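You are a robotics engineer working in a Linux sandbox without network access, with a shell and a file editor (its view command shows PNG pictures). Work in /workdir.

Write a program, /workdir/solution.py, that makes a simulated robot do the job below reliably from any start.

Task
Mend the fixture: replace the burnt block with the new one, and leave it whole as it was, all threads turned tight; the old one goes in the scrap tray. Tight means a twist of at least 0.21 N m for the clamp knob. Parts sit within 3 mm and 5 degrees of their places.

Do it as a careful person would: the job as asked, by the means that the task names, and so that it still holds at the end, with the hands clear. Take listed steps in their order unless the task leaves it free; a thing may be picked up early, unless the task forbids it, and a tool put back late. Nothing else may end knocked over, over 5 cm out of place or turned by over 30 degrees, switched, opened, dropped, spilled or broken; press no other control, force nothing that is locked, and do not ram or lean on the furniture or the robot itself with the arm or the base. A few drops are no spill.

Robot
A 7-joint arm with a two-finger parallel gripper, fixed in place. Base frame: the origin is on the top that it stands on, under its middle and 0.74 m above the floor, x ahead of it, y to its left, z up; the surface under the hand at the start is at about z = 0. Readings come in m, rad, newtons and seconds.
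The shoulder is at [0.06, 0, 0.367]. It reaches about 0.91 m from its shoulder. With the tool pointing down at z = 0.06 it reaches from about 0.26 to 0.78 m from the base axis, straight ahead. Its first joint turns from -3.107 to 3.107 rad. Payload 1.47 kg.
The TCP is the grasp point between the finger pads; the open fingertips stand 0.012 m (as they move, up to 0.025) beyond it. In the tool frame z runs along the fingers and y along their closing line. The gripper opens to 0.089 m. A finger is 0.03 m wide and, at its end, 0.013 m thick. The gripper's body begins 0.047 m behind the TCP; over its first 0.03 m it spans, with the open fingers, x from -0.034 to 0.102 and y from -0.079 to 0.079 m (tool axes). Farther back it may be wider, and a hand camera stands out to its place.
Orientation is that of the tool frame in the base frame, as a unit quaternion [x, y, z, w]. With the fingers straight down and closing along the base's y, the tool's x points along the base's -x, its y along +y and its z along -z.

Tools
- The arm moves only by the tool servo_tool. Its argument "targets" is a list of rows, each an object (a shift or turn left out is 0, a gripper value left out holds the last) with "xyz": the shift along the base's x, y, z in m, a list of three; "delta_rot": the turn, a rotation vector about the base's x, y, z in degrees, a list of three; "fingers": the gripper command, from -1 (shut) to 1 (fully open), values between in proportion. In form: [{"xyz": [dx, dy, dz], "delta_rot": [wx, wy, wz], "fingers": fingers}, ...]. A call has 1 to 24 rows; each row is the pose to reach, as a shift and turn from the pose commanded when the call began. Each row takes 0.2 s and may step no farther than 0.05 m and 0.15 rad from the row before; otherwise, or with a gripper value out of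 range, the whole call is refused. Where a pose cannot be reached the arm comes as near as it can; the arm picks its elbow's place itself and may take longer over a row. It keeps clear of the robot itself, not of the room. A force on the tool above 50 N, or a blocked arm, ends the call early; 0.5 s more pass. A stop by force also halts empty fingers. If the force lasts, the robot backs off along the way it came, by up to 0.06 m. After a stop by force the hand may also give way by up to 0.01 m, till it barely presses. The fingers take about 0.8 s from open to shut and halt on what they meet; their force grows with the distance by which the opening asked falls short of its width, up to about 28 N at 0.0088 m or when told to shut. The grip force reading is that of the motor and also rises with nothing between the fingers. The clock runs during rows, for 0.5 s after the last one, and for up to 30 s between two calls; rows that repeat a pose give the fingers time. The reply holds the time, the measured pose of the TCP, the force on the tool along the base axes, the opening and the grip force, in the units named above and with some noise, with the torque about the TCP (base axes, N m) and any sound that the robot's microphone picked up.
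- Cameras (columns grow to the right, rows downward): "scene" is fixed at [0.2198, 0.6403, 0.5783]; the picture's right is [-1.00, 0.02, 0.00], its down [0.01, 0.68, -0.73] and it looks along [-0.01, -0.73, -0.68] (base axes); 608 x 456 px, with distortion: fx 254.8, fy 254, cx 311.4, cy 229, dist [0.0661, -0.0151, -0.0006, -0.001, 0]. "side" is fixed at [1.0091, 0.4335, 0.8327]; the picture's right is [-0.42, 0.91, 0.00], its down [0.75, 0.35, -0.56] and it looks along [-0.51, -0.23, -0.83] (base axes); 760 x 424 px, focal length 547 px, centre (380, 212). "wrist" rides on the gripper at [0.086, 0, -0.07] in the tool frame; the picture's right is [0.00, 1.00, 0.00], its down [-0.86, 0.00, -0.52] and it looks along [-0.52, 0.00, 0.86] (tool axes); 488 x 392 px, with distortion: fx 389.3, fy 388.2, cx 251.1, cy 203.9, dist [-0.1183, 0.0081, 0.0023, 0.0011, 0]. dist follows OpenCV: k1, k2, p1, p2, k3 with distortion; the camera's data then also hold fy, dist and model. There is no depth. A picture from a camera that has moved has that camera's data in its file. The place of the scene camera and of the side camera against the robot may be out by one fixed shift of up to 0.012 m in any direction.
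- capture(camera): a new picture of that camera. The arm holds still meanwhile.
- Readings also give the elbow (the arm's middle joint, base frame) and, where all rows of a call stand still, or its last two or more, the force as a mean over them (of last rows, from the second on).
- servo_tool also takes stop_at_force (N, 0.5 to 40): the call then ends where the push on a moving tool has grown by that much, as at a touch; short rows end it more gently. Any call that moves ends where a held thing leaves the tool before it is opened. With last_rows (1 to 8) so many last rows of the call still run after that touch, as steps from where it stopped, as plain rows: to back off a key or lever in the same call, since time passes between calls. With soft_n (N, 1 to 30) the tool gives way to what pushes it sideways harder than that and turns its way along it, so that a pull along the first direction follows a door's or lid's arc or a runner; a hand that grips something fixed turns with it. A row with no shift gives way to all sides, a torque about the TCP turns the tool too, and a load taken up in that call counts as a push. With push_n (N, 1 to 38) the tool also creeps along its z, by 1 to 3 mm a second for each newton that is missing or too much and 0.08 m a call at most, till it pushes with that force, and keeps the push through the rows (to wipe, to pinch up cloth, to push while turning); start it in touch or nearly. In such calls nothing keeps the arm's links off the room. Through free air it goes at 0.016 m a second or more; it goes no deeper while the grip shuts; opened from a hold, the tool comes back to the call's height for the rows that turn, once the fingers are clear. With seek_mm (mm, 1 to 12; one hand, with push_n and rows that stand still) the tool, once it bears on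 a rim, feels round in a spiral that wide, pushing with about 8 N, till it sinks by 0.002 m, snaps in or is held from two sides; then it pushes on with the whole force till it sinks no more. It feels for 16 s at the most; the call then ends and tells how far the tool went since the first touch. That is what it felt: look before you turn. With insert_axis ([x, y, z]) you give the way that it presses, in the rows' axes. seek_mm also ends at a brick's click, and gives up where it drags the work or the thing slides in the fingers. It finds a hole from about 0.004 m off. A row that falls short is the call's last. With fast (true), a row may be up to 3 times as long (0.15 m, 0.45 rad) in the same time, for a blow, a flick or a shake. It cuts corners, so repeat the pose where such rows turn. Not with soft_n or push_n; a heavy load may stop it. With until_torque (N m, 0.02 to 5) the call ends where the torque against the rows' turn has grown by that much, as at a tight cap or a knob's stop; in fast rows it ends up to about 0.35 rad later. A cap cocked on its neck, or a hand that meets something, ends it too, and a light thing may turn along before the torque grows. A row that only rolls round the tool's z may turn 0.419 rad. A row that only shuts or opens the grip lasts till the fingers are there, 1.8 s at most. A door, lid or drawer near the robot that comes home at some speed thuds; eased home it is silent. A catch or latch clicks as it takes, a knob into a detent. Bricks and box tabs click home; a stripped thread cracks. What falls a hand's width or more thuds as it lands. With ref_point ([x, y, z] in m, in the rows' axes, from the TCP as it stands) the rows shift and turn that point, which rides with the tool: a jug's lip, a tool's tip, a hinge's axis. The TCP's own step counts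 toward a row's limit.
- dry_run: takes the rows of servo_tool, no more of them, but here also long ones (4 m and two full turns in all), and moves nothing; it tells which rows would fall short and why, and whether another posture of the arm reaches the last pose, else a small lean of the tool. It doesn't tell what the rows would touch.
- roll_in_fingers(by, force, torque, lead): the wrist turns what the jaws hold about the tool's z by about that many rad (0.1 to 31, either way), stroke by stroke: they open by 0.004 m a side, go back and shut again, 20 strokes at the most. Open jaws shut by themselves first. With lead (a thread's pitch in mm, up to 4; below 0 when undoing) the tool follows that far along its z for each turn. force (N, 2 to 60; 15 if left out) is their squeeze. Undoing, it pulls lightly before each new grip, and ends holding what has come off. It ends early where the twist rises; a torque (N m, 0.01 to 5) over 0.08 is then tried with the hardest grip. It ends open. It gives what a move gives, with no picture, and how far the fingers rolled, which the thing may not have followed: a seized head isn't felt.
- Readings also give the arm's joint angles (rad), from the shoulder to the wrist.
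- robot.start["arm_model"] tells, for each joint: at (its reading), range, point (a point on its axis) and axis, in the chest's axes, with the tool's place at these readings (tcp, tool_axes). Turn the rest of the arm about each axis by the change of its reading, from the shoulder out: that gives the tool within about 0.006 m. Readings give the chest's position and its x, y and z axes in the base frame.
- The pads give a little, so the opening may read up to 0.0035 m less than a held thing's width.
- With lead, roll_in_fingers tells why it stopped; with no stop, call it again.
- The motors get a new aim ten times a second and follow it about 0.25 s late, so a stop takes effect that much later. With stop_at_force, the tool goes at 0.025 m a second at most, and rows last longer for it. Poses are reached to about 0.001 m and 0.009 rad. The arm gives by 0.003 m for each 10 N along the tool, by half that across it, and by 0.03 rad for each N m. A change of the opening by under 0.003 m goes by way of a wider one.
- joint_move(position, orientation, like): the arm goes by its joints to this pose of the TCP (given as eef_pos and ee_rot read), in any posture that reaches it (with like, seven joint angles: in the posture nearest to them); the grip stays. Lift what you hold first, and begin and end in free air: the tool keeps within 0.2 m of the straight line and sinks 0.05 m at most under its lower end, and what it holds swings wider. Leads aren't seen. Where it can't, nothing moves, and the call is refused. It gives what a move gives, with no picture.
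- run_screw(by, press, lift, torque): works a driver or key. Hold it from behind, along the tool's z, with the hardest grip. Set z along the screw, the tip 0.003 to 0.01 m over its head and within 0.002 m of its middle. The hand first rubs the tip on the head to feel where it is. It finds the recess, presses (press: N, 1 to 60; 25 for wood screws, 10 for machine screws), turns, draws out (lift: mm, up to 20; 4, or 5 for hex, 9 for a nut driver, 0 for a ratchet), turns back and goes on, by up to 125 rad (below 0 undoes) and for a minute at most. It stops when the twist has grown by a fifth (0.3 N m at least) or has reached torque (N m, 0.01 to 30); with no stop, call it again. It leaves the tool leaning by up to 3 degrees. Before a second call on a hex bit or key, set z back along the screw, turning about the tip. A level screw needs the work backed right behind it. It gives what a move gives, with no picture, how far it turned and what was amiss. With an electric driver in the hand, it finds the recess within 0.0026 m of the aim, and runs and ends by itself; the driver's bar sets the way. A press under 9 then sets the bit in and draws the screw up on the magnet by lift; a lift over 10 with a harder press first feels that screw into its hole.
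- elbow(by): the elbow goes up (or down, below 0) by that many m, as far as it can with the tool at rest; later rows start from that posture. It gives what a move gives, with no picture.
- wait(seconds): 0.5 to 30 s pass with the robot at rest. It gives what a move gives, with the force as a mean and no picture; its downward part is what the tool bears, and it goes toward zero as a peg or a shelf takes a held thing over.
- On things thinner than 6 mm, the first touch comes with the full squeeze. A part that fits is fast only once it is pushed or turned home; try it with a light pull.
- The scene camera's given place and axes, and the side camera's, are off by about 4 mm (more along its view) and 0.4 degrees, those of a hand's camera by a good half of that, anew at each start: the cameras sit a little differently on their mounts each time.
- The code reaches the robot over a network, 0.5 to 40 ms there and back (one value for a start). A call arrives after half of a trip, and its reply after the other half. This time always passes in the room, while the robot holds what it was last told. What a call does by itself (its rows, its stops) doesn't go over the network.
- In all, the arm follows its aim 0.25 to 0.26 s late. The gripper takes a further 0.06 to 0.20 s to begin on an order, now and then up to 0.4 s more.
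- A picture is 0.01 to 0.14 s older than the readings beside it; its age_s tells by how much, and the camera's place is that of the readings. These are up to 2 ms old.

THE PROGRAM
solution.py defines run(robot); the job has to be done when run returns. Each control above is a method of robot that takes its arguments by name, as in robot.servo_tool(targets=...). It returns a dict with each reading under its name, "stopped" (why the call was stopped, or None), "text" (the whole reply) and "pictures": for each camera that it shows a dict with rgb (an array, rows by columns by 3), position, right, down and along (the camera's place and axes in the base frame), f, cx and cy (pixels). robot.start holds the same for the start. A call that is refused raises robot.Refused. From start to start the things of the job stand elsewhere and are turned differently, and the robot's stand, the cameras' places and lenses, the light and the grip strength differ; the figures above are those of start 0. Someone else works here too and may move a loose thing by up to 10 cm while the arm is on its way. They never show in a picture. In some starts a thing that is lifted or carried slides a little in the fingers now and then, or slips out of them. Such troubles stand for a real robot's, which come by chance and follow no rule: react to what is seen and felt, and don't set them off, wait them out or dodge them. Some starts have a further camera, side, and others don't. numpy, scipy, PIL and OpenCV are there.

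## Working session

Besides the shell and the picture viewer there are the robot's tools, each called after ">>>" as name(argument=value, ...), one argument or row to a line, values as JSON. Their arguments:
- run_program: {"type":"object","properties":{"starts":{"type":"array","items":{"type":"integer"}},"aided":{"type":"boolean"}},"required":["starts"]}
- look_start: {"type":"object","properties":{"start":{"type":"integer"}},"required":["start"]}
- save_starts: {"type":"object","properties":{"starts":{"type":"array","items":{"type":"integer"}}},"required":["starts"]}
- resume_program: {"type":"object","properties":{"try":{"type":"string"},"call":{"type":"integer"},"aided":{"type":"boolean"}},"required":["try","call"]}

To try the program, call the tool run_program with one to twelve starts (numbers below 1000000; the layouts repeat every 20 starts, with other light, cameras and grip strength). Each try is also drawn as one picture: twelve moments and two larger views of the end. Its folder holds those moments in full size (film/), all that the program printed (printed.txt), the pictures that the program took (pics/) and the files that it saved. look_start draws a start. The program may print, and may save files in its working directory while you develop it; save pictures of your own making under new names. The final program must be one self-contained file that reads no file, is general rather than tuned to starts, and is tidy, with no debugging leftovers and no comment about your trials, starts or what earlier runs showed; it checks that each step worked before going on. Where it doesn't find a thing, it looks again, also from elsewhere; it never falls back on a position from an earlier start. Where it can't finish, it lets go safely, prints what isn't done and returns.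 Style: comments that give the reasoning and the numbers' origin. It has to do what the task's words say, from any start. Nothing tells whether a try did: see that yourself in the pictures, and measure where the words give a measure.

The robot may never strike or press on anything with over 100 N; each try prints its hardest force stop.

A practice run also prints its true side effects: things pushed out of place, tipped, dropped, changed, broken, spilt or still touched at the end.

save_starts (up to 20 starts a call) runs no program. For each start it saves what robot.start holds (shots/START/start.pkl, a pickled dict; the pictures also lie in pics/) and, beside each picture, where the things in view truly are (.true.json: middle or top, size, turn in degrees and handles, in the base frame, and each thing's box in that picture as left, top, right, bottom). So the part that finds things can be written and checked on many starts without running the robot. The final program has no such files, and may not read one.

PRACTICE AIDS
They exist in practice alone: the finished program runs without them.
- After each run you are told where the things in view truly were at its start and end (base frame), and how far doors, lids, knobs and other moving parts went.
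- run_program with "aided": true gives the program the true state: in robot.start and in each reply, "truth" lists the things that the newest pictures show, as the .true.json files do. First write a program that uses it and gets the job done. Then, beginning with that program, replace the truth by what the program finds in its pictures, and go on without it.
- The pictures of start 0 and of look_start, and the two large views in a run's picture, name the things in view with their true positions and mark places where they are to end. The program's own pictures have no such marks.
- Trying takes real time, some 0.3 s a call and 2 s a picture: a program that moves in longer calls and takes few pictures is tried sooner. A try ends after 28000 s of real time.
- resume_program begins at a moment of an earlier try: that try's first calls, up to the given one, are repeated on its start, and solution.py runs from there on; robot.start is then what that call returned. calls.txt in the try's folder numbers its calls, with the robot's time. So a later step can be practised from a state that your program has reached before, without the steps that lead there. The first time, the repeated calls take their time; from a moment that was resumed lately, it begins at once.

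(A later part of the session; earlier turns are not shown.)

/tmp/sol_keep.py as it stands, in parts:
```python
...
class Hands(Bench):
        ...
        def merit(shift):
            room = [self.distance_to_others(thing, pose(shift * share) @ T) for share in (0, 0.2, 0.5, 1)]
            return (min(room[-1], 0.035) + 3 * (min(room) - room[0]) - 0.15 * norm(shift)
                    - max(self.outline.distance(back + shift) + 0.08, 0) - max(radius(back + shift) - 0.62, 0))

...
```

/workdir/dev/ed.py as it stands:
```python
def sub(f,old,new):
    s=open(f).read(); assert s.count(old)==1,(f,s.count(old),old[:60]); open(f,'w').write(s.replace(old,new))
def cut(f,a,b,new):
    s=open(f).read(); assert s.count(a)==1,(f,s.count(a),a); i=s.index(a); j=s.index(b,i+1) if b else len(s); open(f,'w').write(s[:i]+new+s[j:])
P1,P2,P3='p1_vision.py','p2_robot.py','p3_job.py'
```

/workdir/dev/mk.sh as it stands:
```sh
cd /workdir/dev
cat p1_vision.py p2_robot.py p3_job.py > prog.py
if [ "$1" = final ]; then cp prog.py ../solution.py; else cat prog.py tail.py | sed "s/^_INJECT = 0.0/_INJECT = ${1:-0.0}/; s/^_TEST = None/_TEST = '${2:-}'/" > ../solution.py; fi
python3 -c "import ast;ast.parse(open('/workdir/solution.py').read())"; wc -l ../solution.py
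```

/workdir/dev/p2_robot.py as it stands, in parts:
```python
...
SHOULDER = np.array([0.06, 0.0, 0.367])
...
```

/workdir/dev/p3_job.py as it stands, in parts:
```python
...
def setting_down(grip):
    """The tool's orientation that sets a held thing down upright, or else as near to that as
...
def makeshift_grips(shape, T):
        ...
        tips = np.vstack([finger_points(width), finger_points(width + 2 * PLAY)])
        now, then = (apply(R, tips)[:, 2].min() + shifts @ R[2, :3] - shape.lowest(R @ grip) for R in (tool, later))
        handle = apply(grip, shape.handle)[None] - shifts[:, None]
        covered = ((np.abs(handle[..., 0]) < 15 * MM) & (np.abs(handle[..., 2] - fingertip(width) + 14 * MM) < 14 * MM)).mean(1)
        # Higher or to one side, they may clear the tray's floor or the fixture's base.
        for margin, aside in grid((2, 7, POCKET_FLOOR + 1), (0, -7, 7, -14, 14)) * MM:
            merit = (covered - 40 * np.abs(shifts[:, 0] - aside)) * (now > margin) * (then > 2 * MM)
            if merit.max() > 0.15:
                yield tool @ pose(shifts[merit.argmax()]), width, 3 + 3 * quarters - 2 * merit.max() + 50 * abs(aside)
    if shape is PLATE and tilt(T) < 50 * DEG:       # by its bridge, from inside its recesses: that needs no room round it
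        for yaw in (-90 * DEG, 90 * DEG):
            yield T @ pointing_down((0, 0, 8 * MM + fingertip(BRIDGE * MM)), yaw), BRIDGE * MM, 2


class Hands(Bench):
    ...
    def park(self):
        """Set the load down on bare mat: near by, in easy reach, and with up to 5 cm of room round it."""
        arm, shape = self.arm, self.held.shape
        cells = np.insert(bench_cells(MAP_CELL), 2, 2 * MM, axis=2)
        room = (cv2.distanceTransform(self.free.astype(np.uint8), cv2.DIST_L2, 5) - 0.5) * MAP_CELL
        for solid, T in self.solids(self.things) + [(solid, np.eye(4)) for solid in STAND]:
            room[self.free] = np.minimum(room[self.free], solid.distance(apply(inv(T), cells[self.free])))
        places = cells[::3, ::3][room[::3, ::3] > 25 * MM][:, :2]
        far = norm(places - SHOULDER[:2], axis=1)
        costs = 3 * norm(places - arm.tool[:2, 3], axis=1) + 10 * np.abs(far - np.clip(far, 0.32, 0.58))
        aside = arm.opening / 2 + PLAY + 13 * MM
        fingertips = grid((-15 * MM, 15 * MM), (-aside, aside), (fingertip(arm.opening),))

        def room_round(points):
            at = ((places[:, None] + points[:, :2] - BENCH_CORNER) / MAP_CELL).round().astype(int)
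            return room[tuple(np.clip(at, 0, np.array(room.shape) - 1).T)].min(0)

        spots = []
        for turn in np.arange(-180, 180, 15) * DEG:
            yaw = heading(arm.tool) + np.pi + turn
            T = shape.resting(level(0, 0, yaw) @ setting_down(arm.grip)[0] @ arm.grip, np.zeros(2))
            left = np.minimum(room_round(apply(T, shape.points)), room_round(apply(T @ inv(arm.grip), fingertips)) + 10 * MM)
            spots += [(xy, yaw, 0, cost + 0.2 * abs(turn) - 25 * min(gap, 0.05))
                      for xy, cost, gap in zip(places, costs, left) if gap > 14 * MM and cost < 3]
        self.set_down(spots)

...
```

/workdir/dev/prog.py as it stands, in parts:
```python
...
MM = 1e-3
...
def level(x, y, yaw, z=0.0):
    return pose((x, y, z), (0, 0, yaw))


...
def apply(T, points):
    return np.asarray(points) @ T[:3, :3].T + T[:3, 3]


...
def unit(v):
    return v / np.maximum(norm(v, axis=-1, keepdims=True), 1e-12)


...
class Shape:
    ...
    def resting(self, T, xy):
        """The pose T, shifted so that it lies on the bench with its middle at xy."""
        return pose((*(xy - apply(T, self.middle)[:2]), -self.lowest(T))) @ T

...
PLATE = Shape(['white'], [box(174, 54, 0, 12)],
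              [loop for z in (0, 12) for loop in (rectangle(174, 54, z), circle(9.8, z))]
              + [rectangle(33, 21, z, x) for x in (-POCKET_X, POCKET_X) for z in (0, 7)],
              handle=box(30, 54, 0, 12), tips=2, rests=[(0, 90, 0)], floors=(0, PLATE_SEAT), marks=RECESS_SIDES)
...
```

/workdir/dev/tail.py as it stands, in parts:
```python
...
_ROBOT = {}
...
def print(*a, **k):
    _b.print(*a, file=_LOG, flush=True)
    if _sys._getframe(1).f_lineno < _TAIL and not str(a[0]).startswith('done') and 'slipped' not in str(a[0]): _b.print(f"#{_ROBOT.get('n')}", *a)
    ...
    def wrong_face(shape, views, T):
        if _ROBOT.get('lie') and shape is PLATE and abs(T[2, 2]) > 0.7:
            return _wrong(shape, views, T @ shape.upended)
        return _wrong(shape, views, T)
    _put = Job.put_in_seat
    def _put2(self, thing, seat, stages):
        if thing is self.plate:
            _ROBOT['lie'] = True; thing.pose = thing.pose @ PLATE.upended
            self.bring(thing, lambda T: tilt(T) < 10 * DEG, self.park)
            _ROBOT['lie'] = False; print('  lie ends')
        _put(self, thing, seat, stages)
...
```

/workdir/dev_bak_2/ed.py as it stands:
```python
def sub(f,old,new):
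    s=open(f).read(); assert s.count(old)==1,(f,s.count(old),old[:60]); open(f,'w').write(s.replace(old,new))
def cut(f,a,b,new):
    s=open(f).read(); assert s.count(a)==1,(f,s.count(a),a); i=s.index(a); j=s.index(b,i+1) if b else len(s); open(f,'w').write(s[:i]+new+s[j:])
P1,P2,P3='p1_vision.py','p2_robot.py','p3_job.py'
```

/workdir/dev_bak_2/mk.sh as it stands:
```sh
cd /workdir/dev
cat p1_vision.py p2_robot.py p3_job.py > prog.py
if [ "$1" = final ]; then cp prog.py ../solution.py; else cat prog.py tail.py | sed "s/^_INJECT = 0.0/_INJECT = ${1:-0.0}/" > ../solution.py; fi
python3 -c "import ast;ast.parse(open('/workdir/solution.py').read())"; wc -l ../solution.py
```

```bash
cd /workdir/runs; for s in 61 62 63; do echo == $s; grep -A3 "flipped" 025_start$s/log.txt | cut -c1-220; awk '/check the other block/{f=1} f' 025_start$s/log.txt | grep "close_on\|grip \|let_go\|trying\|lie" | cut -c1-190 | head -34; done
```

```text
== 61
  flipped [1.796, 0.497, -0.499, 1.319, -3.061, -1.375, -2.204]
done: find the fixture, the new block and the tray
   #26 t=65.2 joint_move {'position': [0.1387, 0.4427, 0.3706], 'orientation': [0.9808031220320937, 0.19500060464546695, -6.005687019951672e-17, 1.1940343315543478e-17], 'like': [1.822, 0.504, -0.548, 1.314, 0.0, 1.0, 1.
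   #27 at [0.24, 0.4782, 0.1563] [1.319, 0.387, -0.112, 2.068, 0.065, 0.693, 0.979] lack -0.001
 #174 close_on guide plate [151.7, 519.1, 12.0] yaw 90.0 tilt 180.0 ERR [-0.3, -0.9, -0.0] dyaw -0.0 truetilt 0 lean [-6. 34.  0.] twist -0.17 w 0.054
 #182 grip guide plate True [ 1.  -0.1 21.4] pitch 145.2 ERR [-0.7, 0.3, -2.4] dyaw -55.3 truetilt 90
   #184 t=494.2 servo_tool {'stop_at_force': 4} [0.1714, 0.5532, 0.0956] j7 -2.30 force: [0.0, -0.7, -0.1] | wrist_torque: [0.01, 0.07, 0.0] | width: 0.054 | grasp_force: 27.4 | stopped in r
 #184 let_go guide plate [155.5, 562.1, 84.3] yaw -44.4 tilt 89.8
 #193 close_on guide plate [146.8, 567.3, 87.0] yaw 109.2 tilt 90.0 ERR [-0.0, -0.7, -0.0] dyaw -40.8 truetilt 90 lean [ 52. -17.   0.] twist -1.25 w 0.054
 #201 grip guide plate True [ 4.2 -0.5 34.9] pitch -34.2 ERR [-0.7, 0.1, -0.8] dyaw 0.0 truetilt 1
   #203 t=547.5 servo_tool {'stop_at_force': 4} [0.1312, 0.5513, 0.0302] j7 -0.28 force: [-1.0, -0.3, 0.0] | wrist_torque: [-0.07, -0.03, -0.03] | width: 0.0539 | grasp_force: 27.8 | stopped
 #203 let_go guide plate [135.1, 535.5, -1.0] yaw 105.0 tilt 0.4
 #212 close_on guide plate [135.4, 535.3, 12.0] yaw 104.9 tilt 180.0 ERR [0.4, -0.7, -0.0] dyaw -0.1 truetilt 0 lean [-14.  32.   0.] twist -0.40 w 0.054
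 #219 grip guide plate True [15.2 -0.  15.8] pitch 125.6 ERR [-4.2, -0.5, 3.5] dyaw -87.9 truetilt 90
   #221 t=613.9 servo_tool {'stop_at_force': 4} [0.1778, 0.5494, 0.0897] j7 -2.15 force: [0.5, 0.3, 0.7] | wrist_torque: [-0.04, -0.02, -0.03] | width: 0.0538 | grasp_force: 27.7 | stopped i
 #221 let_go guide plate [156.3, 549.3, 85.8] yaw 14.0 tilt 89.9
the guide plate is no longer as it was; trying again
the guide plate is no longer as it was; trying again
 #327 close_on guide plate [118.7, 548.4, 51.8] yaw -176.2 tilt 151.5 ERR [-0.1, -0.9, -0.5] dyaw -0.2 truetilt 28 lean [25.  6. -0.] twist 1.38 w 0.054
 #334 grip guide plate True [ 1.  -0.3 15. ] pitch -176.7 ERR [-0.1, 0.7, -1.4] dyaw -0.1 truetilt 0
   #336 t=914.9 servo_tool {'stop_at_force': 4} [0.1514, 0.5639, 0.0253] j7 0.14 force: [0.2, -0.7, 0.5] | wrist_torque: [0.08, -0.05, 0.0] | width: 0.0543 | grasp_force: 27.6 | stopped in r
 #336 let_go guide plate [151.5, 565.7, 10.4] yaw -101.1 tilt 179.7
 #345 close_on guide plate [151.4, 564.5, 12.0] yaw -101.2 tilt 180.0 ERR [-0.6, -0.5, -0.0] dyaw -0.2 truetilt 0 lean [-0.  0.  0.] twist 0.03 w 0.054
 #351 grip guide plate True [-1.2 -0.3 14.3] pitch -179.4 ERR [-1.2, -1.1, -1.0] dyaw -0.2 truetilt 0
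   #353 t=954.0 servo_tool {'stop_at_force': 4} [0.1509, 0.5661, 0.0259] j7 0.13 force: [0.5, -0.1, -1.1] | wrist_torque: [0.04, -0.01, -0.01] | width: 0.0541 | grasp_force: 27.7 | stopped i
 #353 let_go guide plate [150.4, 565.2, 11.6] yaw -101.2 tilt 179.8
 #362 close_on guide plate [150.8, 566.3, 12.0] yaw -101.1 tilt 180.0 ERR [-0.2, -0.7, -0.0] dyaw -0.1 truetilt 0 lean [ 0.  0. -0.] twist 0.04 w 0.054
 #373 grip guide plate True [ 0.7 -0.4 15. ] pitch -179.6 ERR [-0.1, 0.6, -0.7] dyaw -0.0 truetilt 0
   #375 t=996.9 servo_tool {'stop_at_force': 4} [0.1498, 0.5639, 0.026] j7 0.13 force: [0.0, 0.1, -0.5] | wrist_torque: [0.0, 0.06, 0.02] | width: 0.0539 | grasp_force: 27.6 | stopped in row
 #375 let_go guide plate [149.6, 564.7, 11.0] yaw -101.0 tilt 179.6
 #384 close_on guide plate [149.6, 563.9, 12.0] yaw -101.1 tilt 180.0 ERR [-0.4, -0.1, -0.0] dyaw -0.1 truetilt 0 lean [ 0.  0. -0.] twist 0.04 w 0.054
 #391 grip guide plate True [ 1.5 -0.7 14. ] pitch -179.2 ERR [-0.3, 2.1, -0.9] dyaw -0.1 truetilt 0
   #393 t=1036.1 servo_tool {'stop_at_force': 4} [0.1502, 0.5633, 0.0265] j7 0.13 force: [0.0, 1.2, -1.1] | wrist_torque: [-0.03, 0.03, 0.01] | width: 0.0541 | grasp_force: 27.7 | stopped in
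 #393 let_go guide plate [149.9, 565.2, 12.5] yaw -101.1 tilt 177.4
 #402 close_on guide plate [150.2, 563.3, 12.0] yaw -101.2 tilt 180.0 ERR [0.2, -0.7, -0.0] dyaw -0.2 truetilt 0 lean [ 0.  0. -0.] twist 0.04 w 0.054
 #407 grip guide plate True [ 2.1  0.2 13.7] pitch -179.4 ERR [0.3, 1.6, -0.8] dyaw -0.2 truetilt 0
   #409 t=1071.5 servo_tool {'stop_at_force': 4} [0.1504, 0.5631, 0.0254] j7 0.12 force: [0.2, 0.9, -0.8] | wrist_torque: [-0.09, -0.02, 0.0] | width: 0.0538 | grasp_force: 28.0 | stopped in
 #409 let_go guide plate [150.9, 565.3, 11.7] yaw -101.2 tilt 176.7
== 62
  flipped [0.646, 0.49, -0.473, 1.314, -3.072, -1.375, -2.199]
done: find the fixture, the new block and the tray
   #30 t=71.9 joint_move {'position': [0.4947, 0.1176, 0.3704], 'orientation': [0.9337453764527704, -0.3579379442767614, -5.717541432457628e-17, -2.191737788759598e-17], 'like': [0.646, 0.492, -0.473, 1.314, 0.0, 1.0, 0.
   #31 at [0.5112, 0.2536, 0.1564] [0.382, 0.403, 0.134, 2.044, -0.084, 0.698, 1.068] lack 0.002
 #140 close_on guide plate [299.2, 188.5, 12.0] yaw -15.1 tilt 180.0 ERR [-0.8, -0.5, 0.0] dyaw -0.1 truetilt 0 lean [ 0.  0. -0.] twist 0.93 w 0.054
 #146 grip guide plate True [ 6.5 -0.3 15.1] pitch -179.8 ERR [5.6, -1.4, -1.3] dyaw -0.5 truetilt 0
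   #148 t=444.4 servo_tool {'stop_at_force': 4} [0.2942, 0.1926, 0.0261] j7 1.16 force: [0.5, -0.5, -1.2] | wrist_torque: [0.05, 0.04, 0.01] | width: 0.0538 | grasp_force: 27.9 | stopped in 
 #148 let_go guide plate [300.6, 191.1, 11.0] yaw -15.6 tilt 177.1
 #157 close_on guide plate [294.3, 192.3, 12.0] yaw -15.3 tilt 180.0 ERR [-0.7, -0.7, 0.0] dyaw -0.3 truetilt 0 lean [ 0.  0. -0.] twist 0.95 w 0.054
 #167 grip guide plate True [ 0.2  0.2 14.7] pitch -179.7 ERR [-0.2, -0.3, -1.1] dyaw -0.5 truetilt 0
   #169 t=484.4 servo_tool {'stop_at_force': 4} [0.2842, 0.19, 0.0267] j7 1.04 force: [-0.4, -0.9, -0.6] | wrist_torque: [0.0, 0.05, 0.01] | width: 0.054 | grasp_force: 27.8 | stopped in row
 #169 let_go guide plate [284.5, 189.9, 12.0] yaw -0.5 tilt 179.7
 #179 close_on guide plate [284.0, 189.4, 12.0] yaw -0.6 tilt 180.0 ERR [-1.0, -0.6, 0.0] dyaw 0.4 truetilt 0 lean [22. 27. -0.] twist 0.68 w 0.054
 #191 grip guide plate True [-1.7  0.4 24.2] pitch 145.3 ERR [0.8, -0.3, -0.2] dyaw -55.5 truetilt 90
   #193 t=541.4 servo_tool {'stop_at_force': 4} [0.3095, 0.1878, 0.1016] j7 2.97 force: [0.5, 0.1, 0.6] | wrist_torque: [-0.03, 0.01, -0.01] | width: 0.054 | grasp_force: 27.6 | stopped in r
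 #193 let_go guide plate [325.7, 177.8, 86.5] yaw 175.2 tilt 89.7
 #234 close_on guide plate [334.5, 172.1, 86.9] yaw 131.5 tilt 90.0 ERR [-0.6, 0.2, -0.0] dyaw -17.5 truetilt 90 lean [-51. -21.   0.] twist 1.19 w 0.054
 #243 grip guide plate True [ 4.5  0.2 34.1] pitch -34.9 ERR [-0.3, -0.5, -1.2] dyaw -0.2 truetilt 0
   #245 t=685.2 servo_tool {'stop_at_force': 4} [0.3005, 0.1754, 0.0297] j7 0.35 force: [1.0, 0.3, 0.6] | wrist_torque: [0.01, 0.08, -0.03] | width: 0.0538 | grasp_force: 28.1 | stopped in r
 #245 let_go guide plate [284.7, 175.4, -0.9] yaw 179.1 tilt 0.4
 #254 close_on guide plate [285.3, 175.0, 11.4] yaw 179.3 tilt 180.0 ERR [0.3, -0.0, -0.6] dyaw 0.3 truetilt 0 lean [21. 28. -0.] twist 0.64 w 0.054
 #260 grip guide plate True [-4.   0.3 23.9] pitch 145.6 ERR [0.4, -1.1, -0.0] dyaw -31.0 truetilt 90
   #262 t=740.4 servo_tool {'stop_at_force': 4} [0.3099, 0.1864, 0.1038] j7 2.98 force: [0.2, 0.0, 1.1] | wrist_torque: [0.05, -0.02, -0.03] | width: 0.054 | grasp_force: 28.1 | stopped in r
 #262 let_go guide plate [324.8, 177.3, 87.0] yaw 31.5 tilt 89.9
 #271 close_on guide plate [333.5, 171.9, 86.9] yaw 175.5 tilt 90.0 ERR [-0.6, -0.1, -0.1] dyaw 26.5 truetilt 90 lean [-51. -21.   0.] twist 1.18 w 0.054
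 #283 grip guide plate True [ 3.6  0.2 34. ] pitch -34.3 ERR [0.2, -0.3, -0.5] dyaw 0.0 truetilt 0
   #285 t=801.8 servo_tool {'stop_at_force': 4} [0.3018, 0.1748, 0.0293] j7 0.22 force: [0.9, 0.0, 1.1] | wrist_torque: [-0.04, 0.13, 0.02] | width: 0.054 | grasp_force: 27.9 | stopped in ro
 #285 let_go guide plate [285.6, 174.9, -0.8] yaw 179.0 tilt 0.4
 #294 close_on guide plate [285.8, 174.6, 11.6] yaw 179.3 tilt 180.0 ERR [-0.2, -0.4, -0.4] dyaw 0.3 truetilt 0 lean [21. 28. -0.] twist 0.64 w 0.054
 #306 grip guide plate True [-3.2  0.4 25.1] pitch 145.2 ERR [0.4, -0.6, -0.2] dyaw -70.1 truetilt 90
   #308 t=857.0 servo_tool {'stop_at_force': 4} [0.3096, 0.1879, 0.1035] j7 2.96 force: [0.6, -0.6, 0.6] | wrist_torque: [0.0, -0.03, -0.02] | width: 0.0542 | grasp_force: 27.6 | stopped in 
 #308 let_go guide plate [325.4, 177.7, 86.7] yaw -33.8 tilt 89.6
 #318 close_on guide plate [334.4, 171.7, 87.0] yaw 153.5 tilt 90.0 ERR [-0.7, -0.1, -0.0] dyaw 4.5 truetilt 90 lean [-51. -20.   0.] twist 1.19 w 0.054
 #328 grip guide plate True [ 4.2  0.2 34.8] pitch -34.4 ERR [-0.0, -0.4, -0.9] dyaw 0.1 truetilt 0
   #330 t=914.4 servo_tool {'stop_at_force': 4} [0.3174, 0.1749, 0.0302] j7 0.24 force: [-0.3, -0.7, -0.8] | wrist_torque: [-0.05, -0.08, 0.0] | width: 0.0541 | grasp_force: 28.2 | stopped i
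 #330 let_go guide plate [301.2, 175.2, -0.8] yaw 177.7 tilt 0.1
 #339 close_on guide plate [301.1, 175.1, 11.5] yaw 177.8 tilt 180.0 ERR [0.1, -0.9, -0.5] dyaw -0.2 truetilt 0 lean [21. 28. -0.] twist 0.63 w 0.054
 #347 grip guide plate True [-4.2  0.3 23.6] pitch 145.6 ERR [0.5, -0.6, -0.7] dyaw -6.4 truetilt 90
== 63
  flipped [1.953, 0.501, -0.487, 1.302, -3.061, -1.386, -2.204]
done: find the fixture, the new block and the tray
   #27 t=65.8 joint_move {'position': [0.0613, 0.4508, 0.371], 'orientation': [0.9599408488232245, 0.28020272439886645, -5.877942439410777e-17, 1.715746847737199e-17], 'like': [1.955, 0.499, -0.487, 1.306, 0.0, 1.0, 0.99
   #28 at [0.1899, 0.4266, 0.1571] [1.368, 0.211, -0.091, 2.33, 0.03, 0.604, 0.99] lack -0.002
 #145 close_on guide plate [74.4, 579.1, 12.0] yaw 90.2 tilt 180.0 ERR [0.4, 1.1, -0.0] dyaw 0.2 truetilt 0 lean [ 0.  0. -0.] twist -0.03 w 0.054
 #151 grip guide plate True [-0.6 -0.  14. ] pitch -179.4 ERR [0.3, -0.0, -0.9] dyaw 0.2 truetilt 1
   #153 t=436.8 servo_tool {'stop_at_force': 4} [0.0757, 0.5815, 0.0255] j7 0.04 force: [-0.7, -1.0, 0.7] | wrist_torque: [-0.14, -0.05, -0.03] | width: 0.054 | grasp_force: 28.0 | stopped i
 #153 let_go guide plate [75.8, 581.0, 11.5] yaw 90.1 tilt 179.6
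 #162 close_on guide plate [75.7, 581.0, 12.0] yaw 90.1 tilt 180.0 ERR [-0.3, 0.0, 0.0] dyaw 0.1 truetilt 0 lean [ 0.  0. -0.] twist -0.03 w 0.054
 #167 grip guide plate True [ 0.2  0.  13.6] pitch -179.5 ERR [-0.6, 0.3, -0.2] dyaw 0.1 truetilt 1
   #169 t=470.0 servo_tool {'stop_at_force': 4} [0.0741, 0.5802, 0.0261] j7 0.06 force: [-0.2, 0.7, -1.7] | wrist_torque: [0.02, 0.01, 0.01] | width: 0.054 | grasp_force: 27.0 | stopped in r
 #169 let_go guide plate [74.1, 580.5, 12.5] yaw 90.0 tilt 179.1
 #178 close_on guide plate [74.1, 580.3, 12.0] yaw 89.9 tilt 180.0 ERR [0.1, 0.3, -0.0] dyaw -0.1 truetilt 0 lean [ 0.  0. -0.] twist -0.02 w 0.054
 #183 grip guide plate True [-0.  -0.  14.2] pitch -179.4 ERR [0.3, 0.6, -0.0] dyaw -0.0 truetilt 0
   #185 t=502.5 servo_tool {'stop_at_force': 4} [0.0757, 0.5799, 0.026] j7 0.07 force: [0.3, -1.1, 0.7] | wrist_torque: [0.12, -0.03, 0.0] | width: 0.054 | grasp_force: 28.0 | stopped in row
 #185 let_go guide plate [75.7, 580.0, 11.8] yaw 89.9 tilt 179.5
 #194 close_on guide plate [75.8, 579.7, 12.0] yaw 89.9 tilt 180.0 ERR [-0.2, 0.7, -0.0] dyaw -0.1 truetilt 0 lean [ 0.  0. -0.] twist -0.03 w 0.054
 #206 grip guide plate True [-0.6  0.1 13.4] pitch -178.8 ERR [-0.4, 0.5, 0.0] dyaw 0.1 truetilt 0
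   #208 t=545.2 servo_tool {'stop_at_force': 4} [0.0753, 0.579, 0.0268] j7 0.07 force: [-0.3, 0.2, -1.7] | wrist_torque: [-0.02, -0.03, 0.02] | width: 0.0541 | grasp_force: 27.8 | stopped in
 #208 let_go guide plate [75.4, 578.7, 13.4] yaw 90.1 tilt 179.3
 #217 close_on guide plate [74.9, 578.9, 12.0] yaw 90.1 tilt 180.0 ERR [-0.1, 0.9, 0.0] dyaw 0.1 truetilt 0 lean [ 0.  0. -0.] twist -0.03 w 0.054
 #224 grip guide plate True [-0.3  0.  14.1] pitch -179.3 ERR [-0.4, 0.1, -0.4] dyaw 0.1 truetilt 0
   #226 t=590.1 servo_tool {'stop_at_force': 4} [0.0748, 0.5811, 0.0264] j7 0.08 force: [0.3, -0.3, -0.7] | wrist_torque: [-0.08, -0.02, -0.02] | width: 0.0541 | grasp_force: 27.5 | stopped 
 #226 let_go guide plate [74.8, 581.0, 12.3] yaw 90.1 tilt 179.3
 #235 close_on guide plate [74.7, 581.4, 12.0] yaw 90.1 tilt 180.0 ERR [-0.3, 0.4, -0.0] dyaw 0.1 truetilt 0 lean [ 0.  0. -0.] twist -0.03 w 0.054
 #241 grip guide plate True [-0.5  0.  13.7] pitch -179.7 ERR [-0.2, 0.8, -0.6] dyaw 0.1 truetilt 0
   #243 t=628.5 servo_tool {'stop_at_force': 4} [0.076, 0.5807, 0.0258] j7 0.09 force: [0.0, 0.6, -1.3] | wrist_torque: [0.03, 0.02, 0.03] | width: 0.054 | grasp_force: 28.2 | stopped in row
 #243 let_go guide plate [76.1, 580.2, 12.1] yaw 90.1 tilt 179.8
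 #253 close_on guide plate [75.7, 580.7, 12.0] yaw 90.2 tilt 180.0 ERR [-0.3, 0.7, -0.0] dyaw 0.2 truetilt 0 lean [ 0.  0. -0.] twist -0.03 w 0.054
 #265 grip guide plate True [-2.7  0.1 15. ] pitch 179.9 ERR [0.1, -2.6, -0.2] dyaw 0.3 truetilt 0
   #267 t=671.3 servo_tool {'stop_at_force': 4} [0.0756, 0.5831, 0.0265] j7 0.09 force: [0.3, 0.6, -1.0] | wrist_torque: [0.01, 0.02, 0.01] | width: 0.0542 | grasp_force: 28.3 | stopped in r
 #267 let_go guide plate [75.8, 580.4, 11.5] yaw 90.3 tilt 179.2
 #276 close_on guide plate [75.2, 582.9, 12.0] yaw 90.1 tilt 180.0 ERR [0.2, 0.9, -0.0] dyaw 0.1 truetilt 0 lean [ 0.  0. -0.] twist -0.03 w 0.054
 #288 grip guide plate True [ 0.  -0.  13.7] pitch -179.1 ERR [0.2, 0.1, -0.4] dyaw 0.1 truetilt 1
   #290 t=711.8 servo_tool {'stop_at_force': 4} [0.0742, 0.5802, 0.0257] j7 0.10 force: [0.9, -0.1, -1.0] | wrist_torque: [-0.03, -0.02, -0.02] | width: 0.0537 | grasp_force: 27.6 | stopped 
 #290 let_go guide plate [74.2, 580.4, 12.0] yaw 90.1 tilt 179.6
 #299 close_on guide plate [74.1, 580.5, 12.0] yaw 90.2 tilt 180.0 ERR [0.1, 0.5, -0.0] dyaw 0.2 truetilt 0 lean [ 0.  0. -0.] twist -0.03 w 0.054
 #304 grip guide plate True [-3.7  0.1 14.4] pitch -179.9 ERR [-0.3, -2.6, -0.5] dyaw 0.1 truetilt 0
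```

```bash
cd /workdir/dev; cat > /tmp/e4.py <<'E'
from ed import *
sub(P3,"width, 3 + 3 * quarters - 2 * merit.max()","width, 3 + 5 * quarters - 2 * merit.max()")
sub(P3,"""        far = norm(places - SHOULDER[:2], axis=1)
        costs = 3 * norm(places - arm.tool[:2, 3], axis=1) + 10 * np.abs(far - np.clip(far, 0.32, 0.58))
""","""        # If it will still lie toppled, the next grip has to lean: that needs the middle of the reach, and the arm's plane.
        tool, toppled = setting_down(arm.grip)[0], setting_down(arm.grip)[1] > 0
        far, way = norm(places - SHOULDER[:2], axis=1), unit(places - SHOULDER[:2])
        easy = (0.38, 0.48) if toppled else (0.32, 0.58)
        costs = 3 * norm(places - arm.tool[:2, 3], axis=1) + (10 + 10 * toppled) * np.abs(far - np.clip(far, *easy))
""")
sub(P3,"""            T = shape.resting(level(0, 0, yaw) @ setting_down(arm.grip)[0] @ arm.grip, np.zeros(2))
""","""            T = shape.resting(level(0, 0, yaw) @ tool @ arm.grip, np.zeros(2))
            askew = 1.5 * toppled * np.abs(way @ (np.sin(yaw), -np.cos(yaw)))
""")
sub(P3,"for xy, cost, gap in zip(places, costs, left) if gap > 14 * MM and cost < 3]","for xy, cost, gap in zip(places, costs + askew, left) if gap > 14 * MM and cost < 3 + 2 * toppled]")
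sub('tail.py',"""            _ROBOT['lie'] = True; thing.pose = thing.pose @ PLATE.upended
""","""            _ROBOT['lie'] = True; thing.pose = thing.pose @ PLATE.upended; creases = PLATE.creases
            PLATE.creases = [apply(PLATE.upended, c) for c in creases]
""")
sub('tail.py',"_ROBOT['lie'] = False; print('  lie ends')","_ROBOT['lie'] = False; PLATE.creases = creases; thing.pose = thing.pose @ PLATE.upended; print('  lie ends')")
sub('tail.py',"""            return _wrong(shape, views, T @ shape.upended)
""","""            return _wrong(shape, views, T @ shape.upended)
""")
E
python3 - < /tmp/e4.py; bash mk.sh 0.0 upend
```

```text
1753 ../solution.py
```

>>> run_program(
  starts=[61,62,63,64],
  aided=true,
)

```text
start 61: the program ran to its end; ended at 1030 s after 399 calls; force stops 0; side effects: none; picture: runs/026_start61/film.png
truly, at the start (base frame, m): block middle [0.25, 0.428, 0.026], turned 90.0 degrees; block middle [0.278, 0.274, 0.013], turned 7.0 degrees; guide plate middle [0.25, 0.48, 0.036], turned 90.0 degrees; clamp knob middle [0.25, 0.48, 0.057], turned 90.0 degrees; burnt block middle [0.25, 0.532, 0.026], turned 90.0 degrees; scrap top [0.24, 0.752, 0.004], turned 103.0 degrees; fixture leaflet middle [-0.019, 0.557, 0.133], turned 99.0 degrees; exchange stand middle [0.339, 0.253, 0.005], turned 90.0 degrees
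truly, at the end (base frame, m): block middle [0.25, 0.428, 0.026], turned 89.0 degrees; block middle [0.25, 0.532, 0.026], turned 90.0 degrees; guide plate middle [0.25, 0.479, 0.036], turned 89.0 degrees; clamp knob middle [0.25, 0.48, 0.057], turned -24.0 degrees; burnt block middle [0.241, 0.754, 0.014], turned 106.0 degrees; scrap top [0.24, 0.752, 0.004], turned 103.0 degrees; fixture leaflet middle [-0.019, 0.557, 0.133], turned 99.0 degrees; exchange stand middle [0.339, 0.253, 0.005], turned 90.0 degrees
#240 LOST guide plate z 0.067
#398 The fixture is mended; the knob took 0.37 N m.
cpu 192 calls 399

start 62: the program ran to its end; ended at 737 s after 301 calls; force stops 0; side effects: none; picture: runs/026_start62/film.png
truly, at the start (base frame, m): block middle [0.572, 0.25, 0.026], turned -180.0 degrees; block middle [0.537, 0.164, 0.01], turned 9.0 degrees; guide plate middle [0.52, 0.25, 0.036], turned -180.0 degrees; clamp knob middle [0.52, 0.25, 0.057], turned -180.0 degrees; burnt block middle [0.468, 0.25, 0.026], turned -180.0 degrees; scrap top [0.297, 0.347, 0.004], turned -159.0 degrees; fixture leaflet middle [0.598, -0.009, 0.133], turned 172.0 degrees; exchange stand middle [0.732, 0.196, 0.005], turned 147.0 degrees
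truly, at the end (base frame, m): block middle [0.572, 0.25, 0.026], turned -180.0 degrees; block middle [0.468, 0.25, 0.026], turned 0.0 degrees; guide plate middle [0.257, 0.234, 0.006], turned 164.0 degrees; clamp knob middle [0.496, 0.37, 0.015], turned 149.0 degrees; burnt block middle [0.296, 0.344, 0.014], turned 111.0 degrees; scrap top [0.297, 0.345, 0.004], turned -158.0 degrees; scrap tray middle [0.297, 0.345, 0.014], turned -158.0 degrees
#161 the guide plate is no longer as it was; trying again
#180 the fingers have no room at the guide plate; trying again
#191 the fingers did not get hold of the guide plate; trying again
#202 the fingers did not get hold of the guide plate; trying again
#206 the fingers have no room at the guide plate; trying again
#216 the fingers did not get hold of the guide plate; trying again
#226 the fingers did not get hold of the guide plate; trying again
#237 the fingers did not get hold of the guide plate; trying again
#241 the fingers have no room at the guide plate; trying again
#245 the fingers have no room at the guide plate; trying again
#249 the fingers have no room at the guide plate; trying again
#261 the fingers did not get hold of the guide plate; trying again
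#272 the fingers did not get hold of the guide plate; trying again
#276 the fingers have no room at the guide plate; trying again
#289 the fingers did not get hold of the guide plate; trying again
#300 the fingers did not get hold of the guide plate; trying again
#300 Stopped: it kept going wrong. Not done: put the plate on, put the knob on and tighten it.
cpu 163 calls 301

start 63: the program ran to its end; ended at 1127 s after 409 calls; force stops 0; side effects: none; picture: runs/026_start63/film.png
truly, at the start (base frame, m): block middle [0.2, 0.378, 0.026], turned 90.0 degrees; block middle [0.316, 0.388, 0.01], turned -76.0 degrees; guide plate middle [0.2, 0.43, 0.036], turned 90.0 degrees; clamp knob middle [0.2, 0.43, 0.057], turned 90.0 degrees; burnt block middle [0.2, 0.482, 0.026], turned 90.0 degrees; scrap top [0.21, 0.735, 0.004], turned 89.0 degrees; fixture leaflet middle [-0.144, 0.486, 0.133], turned 93.0 degrees
truly, at the end (base frame, m): block middle [0.2, 0.378, 0.026], turned 90.0 degrees; block middle [0.201, 0.482, 0.026], turned -90.0 degrees; guide plate middle [0.201, 0.429, 0.036], turned 90.0 degrees; clamp knob middle [0.2, 0.43, 0.057], turned 4.0 degrees; burnt block middle [0.21, 0.733, 0.014], turned 87.0 degrees; scrap top [0.21, 0.735, 0.004], turned 89.0 degrees; exchange stand middle [0.146, 0.219, 0.005], turned 81.0 degrees; fixture leaflet middle [-0.146, 0.486, 0.133], turned 94.0 degrees
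#255 the fingers did not get hold of the guide plate; trying again
#408 The fixture is mended; the knob took 0.37 N m.
cpu 241 calls 409

start 64: the program ran to its end; ended at 1515 s after 542 calls; force stops 0; side effects: none; picture: runs/026_start64/film.png
truly, at the start (base frame, m): block middle [0.25, 0.428, 0.026], turned 90.0 degrees; block middle [0.277, 0.143, 0.01], turned -31.0 degrees; guide plate middle [0.25, 0.48, 0.036], turned 90.0 degrees; clamp knob middle [0.25, 0.48, 0.057], turned 90.0 degrees; burnt block middle [0.25, 0.532, 0.026], turned 90.0 degrees; scrap top [0.245, 0.716, 0.004], turned 82.0 degrees; exchange stand middle [0.176, 0.301, 0.005], turned 110.0 degrees
truly, at the end (base frame, m): block middle [0.25, 0.428, 0.026], turned 90.0 degrees; block middle [0.25, 0.532, 0.026], turned 90.0 degrees; guide plate middle [0.25, 0.48, 0.036], turned -91.0 degrees; clamp knob middle [0.25, 0.48, 0.057], turned -11.0 degrees; burnt block middle [0.246, 0.713, 0.014], turned 81.0 degrees; scrap top [0.245, 0.716, 0.004], turned 82.0 degrees; fixture leaflet middle [-0.05, 0.426, 0.133], turned 108.0 degrees; exchange stand middle [0.176, 0.301, 0.005], turned 110.0 degrees; scrap tray middle [0.245, 0.716, 0.014], turned 82.0 degrees
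#237 LOST guide plate z 0.120
#271 LOST guide plate z 0.117
#341 LOST guide plate z 0.110
#371 the guide plate is no longer as it was; trying again
#541 The fixture is mended; the knob took 0.38 N m.
cpu 430 calls 542
```

```bash
cd /workdir/runs; for s in 62; do echo == $s; awk '/check the other block/{f=1} f' 026_start$s/log.txt | grep "close_on\|grip \|let_go\|trying\|lie\|recognise\|stopped" | cut -c1-230 | head -44; done; s=63;  awk '/check the other block/{f=1} f' 026_start$s/log.txt | grep "close_on\|grip \|let_go\|trying\|lie\|stopped" | cut -c1-200 | head -34
```

```text
== 62
 #156 recognise1 guide plate 0.99 [300.0, 189.0, 12.0] yaw -14.8 tilt 180.0 ERR [0.0, 0.0, -0.0] dyaw 0.2 truetilt 0
 #158 recognise1 guide plate 0.75 [300.0, 189.3, 12.0] yaw -15.0 tilt 180.0 ERR [0.0, 0.3, -0.0] dyaw -0.0 truetilt 0
 #158 recognise2 guide plate 0.77 [300.0, 189.1, 12.0] yaw -14.9 tilt 180.0 ERR [0.0, 0.1, -0.0] dyaw 0.1 truetilt 0
the guide plate is no longer as it was; trying again
 #163 recognise1 guide plate 0.00 [294.5, 191.5, 2.9] yaw -16.7 tilt 180.0 ERR [37.5, -42.5, -9.1] dyaw -0.7 truetilt 0
 #178 recognise1 guide plate 1.00 [257.5, 233.8, 12.0] yaw 164.0 tilt 180.0 ERR [0.5, -0.2, 0.0] dyaw 0.0 truetilt 0
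 #180 recognise1 guide plate 0.99 [257.1, 233.8, 12.0] yaw 164.1 tilt 180.0 ERR [0.1, -0.2, -0.0] dyaw 0.1 truetilt 0
 #180 recognise2 guide plate 0.99 [257.3, 233.8, 12.0] yaw 164.1 tilt 180.0 ERR [0.3, -0.2, 0.0] dyaw 0.1 truetilt 0
the fingers have no room at the guide plate; trying again
 #182 recognise1 guide plate 0.99 [257.2, 233.7, 12.0] yaw 164.1 tilt 180.0 ERR [0.2, -0.3, -0.0] dyaw 0.1 truetilt 0
 #184 recognise1 guide plate 1.00 [257.6, 233.9, 12.0] yaw 163.9 tilt 180.0 ERR [0.6, -0.1, -0.0] dyaw -0.1 truetilt 0
 #184 recognise2 guide plate 0.99 [257.4, 233.7, 12.0] yaw 164.1 tilt 180.0 ERR [0.4, -0.3, -0.0] dyaw 0.1 truetilt 0
 #188 close_on guide plate [257.6, 233.6, 12.0] yaw 164.1 tilt 180.0 ERR [0.6, -0.4, -0.0] dyaw 0.1 truetilt 0 lean [ 7.  4. -0.] twist 1.12 w 0.054
   #189 t=492.2 servo_tool {'stop_at_force': 4} [0.2684, 0.2313, 0.0435] j7 0.87 force: [0.0, -0.5, 2.5] | wrist_torque: [0.14, -0.01, 0.03] | width: 0.0742 | grasp_force: 0.4 | stopped in row 4: the force on the tool changed by a
the fingers did not get hold of the guide plate; trying again
 #193 recognise1 guide plate 1.00 [257.1, 233.7, 12.0] yaw 164.1 tilt 180.0 ERR [0.1, -0.3, -0.0] dyaw 0.1 truetilt 0
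 #195 recognise1 guide plate 0.99 [257.4, 233.8, 12.0] yaw 164.1 tilt 180.0 ERR [0.4, -0.2, -0.0] dyaw 0.1 truetilt 0
 #195 recognise2 guide plate 1.00 [257.2, 233.8, 12.0] yaw 164.1 tilt 180.0 ERR [0.2, -0.2, -0.0] dyaw 0.1 truetilt 0
 #199 close_on guide plate [257.5, 233.7, 12.0] yaw 164.1 tilt 180.0 ERR [0.5, -0.3, -0.0] dyaw 0.1 truetilt 0 lean [ 0.  0. -0.] twist 1.12 w 0.054
   #200 t=514.7 servo_tool {'stop_at_force': 4} [0.266, 0.2331, 0.0438] j7 1.56 force: [0.7, 0.3, 4.2] | wrist_torque: [0.15, 0.01, 0.0] | width: 0.0747 | grasp_force: 1.3 | stopped in row 2: the force on the tool changed by as mu
the fingers did not get hold of the guide plate; trying again
 #204 recognise1 guide plate 0.96 [257.0, 233.7, 12.0] yaw 163.9 tilt 180.0 ERR [-0.0, -0.3, -0.0] dyaw -0.1 truetilt 0
 #206 recognise1 guide plate 0.99 [257.2, 233.9, 12.0] yaw 164.2 tilt 180.0 ERR [0.2, -0.1, -0.0] dyaw 0.2 truetilt 0
 #206 recognise2 guide plate 1.00 [257.1, 233.8, 12.0] yaw 164.1 tilt 180.0 ERR [0.1, -0.2, -0.0] dyaw 0.1 truetilt 0
the fingers have no room at the guide plate; trying again
 #208 recognise1 guide plate 1.00 [257.3, 233.9, 12.0] yaw 164.1 tilt 180.0 ERR [0.3, -0.1, -0.0] dyaw 0.1 truetilt 0
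 #210 recognise1 guide plate 1.00 [257.5, 233.5, 12.0] yaw 163.9 tilt 180.0 ERR [0.5, -0.5, -0.0] dyaw -0.1 truetilt 0
 #210 recognise2 guide plate 1.00 [257.4, 233.7, 12.0] yaw 164.1 tilt 180.0 ERR [0.4, -0.3, -0.0] dyaw 0.1 truetilt 0
 #213 close_on guide plate [257.3, 234.1, 12.0] yaw 164.1 tilt 180.0 ERR [0.3, 0.1, 0.0] dyaw 0.1 truetilt 0 lean [ 7.  3. -0.] twist -2.02 w 0.054
   #214 t=546.0 servo_tool {'stop_at_force': 4} [0.2685, 0.2314, 0.0434] j7 -2.40 force: [0.4, 0.6, 1.6] | wrist_torque: [0.06, -0.03, -0.05] | width: 0.0739 | grasp_force: 0.7 | stopped in row 4: the force on the tool changed by 
the fingers did not get hold of the guide plate; trying again
 #218 recognise1 guide plate 1.00 [257.6, 233.8, 12.0] yaw 164.0 tilt 180.0 ERR [0.6, -0.2, -0.0] dyaw -0.0 truetilt 0
 #220 recognise1 guide plate 1.00 [257.2, 233.9, 12.0] yaw 164.1 tilt 180.0 ERR [0.2, -0.1, -0.0] dyaw 0.1 truetilt 0
 #220 recognise2 guide plate 1.00 [257.4, 233.8, 12.0] yaw 164.1 tilt 180.0 ERR [0.4, -0.2, -0.0] dyaw 0.1 truetilt 0
 #223 close_on guide plate [257.4, 233.7, 12.0] yaw 164.1 tilt 180.0 ERR [0.4, -0.3, -0.0] dyaw 0.1 truetilt 0 lean [ 0.  0. -0.] twist 1.13 w 0.054
   #224 t=566.7 servo_tool {'stop_at_force': 4} [0.2666, 0.2329, 0.0433] j7 1.59 force: [0.5, -0.3, 2.8] | wrist_torque: [0.14, 0.0, -0.04] | width: 0.0748 | grasp_force: 1.2 | stopped in row 2: the force on the tool changed by as
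the fingers did not get hold of the guide plate; trying again
 #228 recognise1 guide plate 0.86 [257.1, 233.8, 12.0] yaw 163.9 tilt 180.0 ERR [0.1, -0.2, -0.0] dyaw -0.1 truetilt 0
 #230 recognise1 guide plate 1.00 [257.3, 233.7, 12.0] yaw 164.2 tilt 180.0 ERR [0.3, -0.3, -0.0] dyaw 0.2 truetilt 0
 #230 recognise2 guide plate 1.00 [257.2, 233.7, 12.0] yaw 164.1 tilt 180.0 ERR [0.2, -0.3, -0.0] dyaw 0.1 truetilt 0
 #234 close_on guide plate [257.1, 233.9, 12.0] yaw 164.1 tilt 180.0 ERR [0.1, -0.1, -0.0] dyaw 0.1 truetilt 0 lean [ 7.  3. -0.] twist -2.02 w 0.054
   #235 t=589.6 servo_tool {'stop_at_force': 4} [0.2683, 0.2312, 0.0441] j7 -2.29 force: [-0.2, 0.2, 1.2] | wrist_torque: [0.06, -0.01, 0.01] | width: 0.0739 | grasp_force: 0.3 | stopped in row 4: the force on the tool changed by 
the fingers did not get hold of the guide plate; trying again
 #239 recognise1 guide plate 1.00 [257.3, 233.9, 12.0] yaw 164.0 tilt 180.0 ERR [0.3, -0.1, -0.0] dyaw -0.0 truetilt 0
 #144 close_on guide plate [76.3, 579.8, 12.0] yaw 89.7 tilt 180.0 ERR [0.3, 0.8, -0.0] dyaw -0.3 truetilt 0 lean [-0.  0.  0.] twist -0.02 w 0.054
 #156 grip guide plate True [-0.1  0.2 14.1] pitch -179.3 ERR [0.4, 0.5, -0.8] dyaw -0.4 truetilt 0
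   #158 t=423.9 servo_tool {'stop_at_force': 4} [0.0146, 0.4745, 0.026] j7 0.05 force: [-0.9, 1.1, 0.5] | wrist_torque: [-0.12, -0.03, 0.0] | width: 0.0541 | grasp_force: 28.3 | stopped in row 5: the 
 #158 let_go guide plate [14.8, 474.5, 11.9] yaw 89.6 tilt 179.6
 #167 close_on guide plate [14.6, 473.6, 12.0] yaw 89.7 tilt 180.0 ERR [-0.4, 0.6, -0.0] dyaw -0.3 truetilt 0 lean [ 3. 35. -0.] twist 0.10 w 0.054
 #174 grip guide plate True [-2.8  0.2 24. ] pitch 145.2 ERR [0.1, 0.8, 0.3] dyaw -73.0 truetilt 90
   #176 t=472.6 servo_tool {'stop_at_force': 4} [0.0592, 0.4815, 0.1032] j7 0.03 force: [-0.3, -0.2, -0.4] | wrist_torque: [-0.01, 0.01, 0.02] | width: 0.0539 | grasp_force: 28.0 | stopped in row 5: t
 #176 let_go guide plate [59.6, 499.6, 87.2] yaw -132.2 tilt 89.9
 #186 close_on guide plate [59.8, 511.0, 87.0] yaw 75.0 tilt 89.9 ERR [-0.3, -0.0, -0.0] dyaw -14.0 truetilt 90 lean [ -1. -55.   0.] twist 0.01 w 0.054
 #195 grip guide plate True [ 4.1  0.1 34.7] pitch -34.2 ERR [0.1, -0.1, -0.6] dyaw -0.2 truetilt 0
   #197 t=531.7 servo_tool {'stop_at_force': 4} [0.0488, 0.5513, 0.03] j7 0.23 force: [-0.9, -0.6, 1.1] | wrist_torque: [-0.12, 0.0, -0.01] | width: 0.0541 | grasp_force: 28.2 | stopped in row 5: the 
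 #197 let_go guide plate [44.3, 535.6, -0.9] yaw 73.6 tilt 0.4
 #206 close_on guide plate [44.6, 536.1, 12.0] yaw 73.5 tilt 180.0 ERR [0.6, 0.1, -0.0] dyaw -0.5 truetilt 0 lean [11. 33. -0.] twist 0.32 w 0.054
 #216 grip guide plate True [12.2  0.1 14.2] pitch 145.7 ERR [0.2, 1.0, 0.5] dyaw -50.4 truetilt 90
   #218 t=588.7 servo_tool {'stop_at_force': 4} [0.0607, 0.4808, 0.0854] j7 0.08 force: [0.1, 0.4, 0.2] | wrist_torque: [0.03, -0.04, 0.01] | width: 0.054 | grasp_force: 27.7 | stopped in row 5: the f
 #218 let_go guide plate [61.2, 499.3, 87.6] yaw -61.4 tilt 89.7
 #229 close_on guide plate [61.3, 497.4, 87.0] yaw 132.1 tilt 90.0 ERR [0.4, 0.4, -0.0] dyaw 43.1 truetilt 90 lean [ 1. 35. -0.] twist 0.02 w 0.054
 #235 grip guide plate True [-10.3   0.1  33.4] pitch 55.6 ERR [-0.7, 0.5, 0.4] dyaw -0.3 truetilt 180
   #237 t=657.4 servo_tool {'stop_at_force': 4} [0.0964, 0.6039, 0.0277] j7 -2.19 force: [-0.9, -2.1, 1.6] | wrist_torque: [-0.02, -0.17, -0.12] | width: 0.0543 | grasp_force: 27.7 | stopped in row 5:
 #237 let_go guide plate [75.3, 609.9, 0.4] yaw -16.0 tilt 0.3
  lie ends
 #252 close_on guide plate [76.7, 610.2, 12.0] yaw -16.0 tilt 180.0 ERR [0.8, 0.2, -0.0] dyaw -0.0 truetilt 180 lean [-34.  10.   0.] twist -1.29 w 0.054
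   #253 t=705.0 servo_tool {'stop_at_force': 4} [0.0348, 0.6231, 0.0691] j7 -0.90 force: [0.8, -0.1, 0.6] | wrist_torque: [0.04, 0.06, -0.03] | width: 0.0743 | grasp_force: 0.1 | stopped in row 4: the
the fingers did not get hold of the guide plate; trying again
 #263 close_on guide plate [76.8, 610.0, 12.0] yaw -16.0 tilt 180.0 ERR [0.8, -0.0, -0.0] dyaw 0.0 truetilt 180 lean [34. -8.  0.] twist 1.80 w 0.054
 #270 grip guide plate True [-3.1  0.2 24.7] pitch 145.5 ERR [0.1, 1.3, 0.4] dyaw -75.9 truetilt 90
   #272 t=763.7 servo_tool {'stop_at_force': 4} [0.0602, 0.4807, 0.1036] j7 -0.02 force: [0.2, 0.6, 0.7] | wrist_torque: [-0.02, -0.08, 0.01] | width: 0.0538 | grasp_force: 28.8 | stopped in row 5: th
 #272 let_go guide plate [60.7, 499.4, 87.2] yaw -71.5 tilt 89.7
 #281 close_on guide plate [60.6, 497.8, 87.0] yaw 143.0 tilt 90.0 ERR [0.8, 0.8, -0.0] dyaw 54.0 truetilt 90 lean [ 1. 35. -0.] twist 0.03 w 0.054
 #293 grip guide plate True [-11.   -0.1  32.9] pitch 55.5 ERR [-0.5, 0.2, -0.3] dyaw -0.0 truetilt 0
   #295 t=831.0 servo_tool {'stop_at_force': 4} [0.0938, 0.5857, 0.0278] j7 -2.17 force: [0.3, -0.8, 0.0] | wrist_torque: [-0.01, 0.04, 0.01] | width: 0.0539 | grasp_force: 27.2 | stopped in row 5: th
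 #295 let_go guide plate [73.4, 580.7, 0.2] yaw 14.0 tilt 0.2
 #304 close_on guide plate [75.1, 581.7, -0.1] yaw 14.0 tilt 0.0 ERR [1.1, 0.7, -0.1] dyaw -0.0 truetilt 0 lean [ 0.  0. -0.] twist 1.30 w 0.054
 #314 grip guide plate True [-0.3  0.1 25.7] pitch 0.6 ERR [-0.1, 1.0, -0.6] dyaw -0.5 truetilt 0
```

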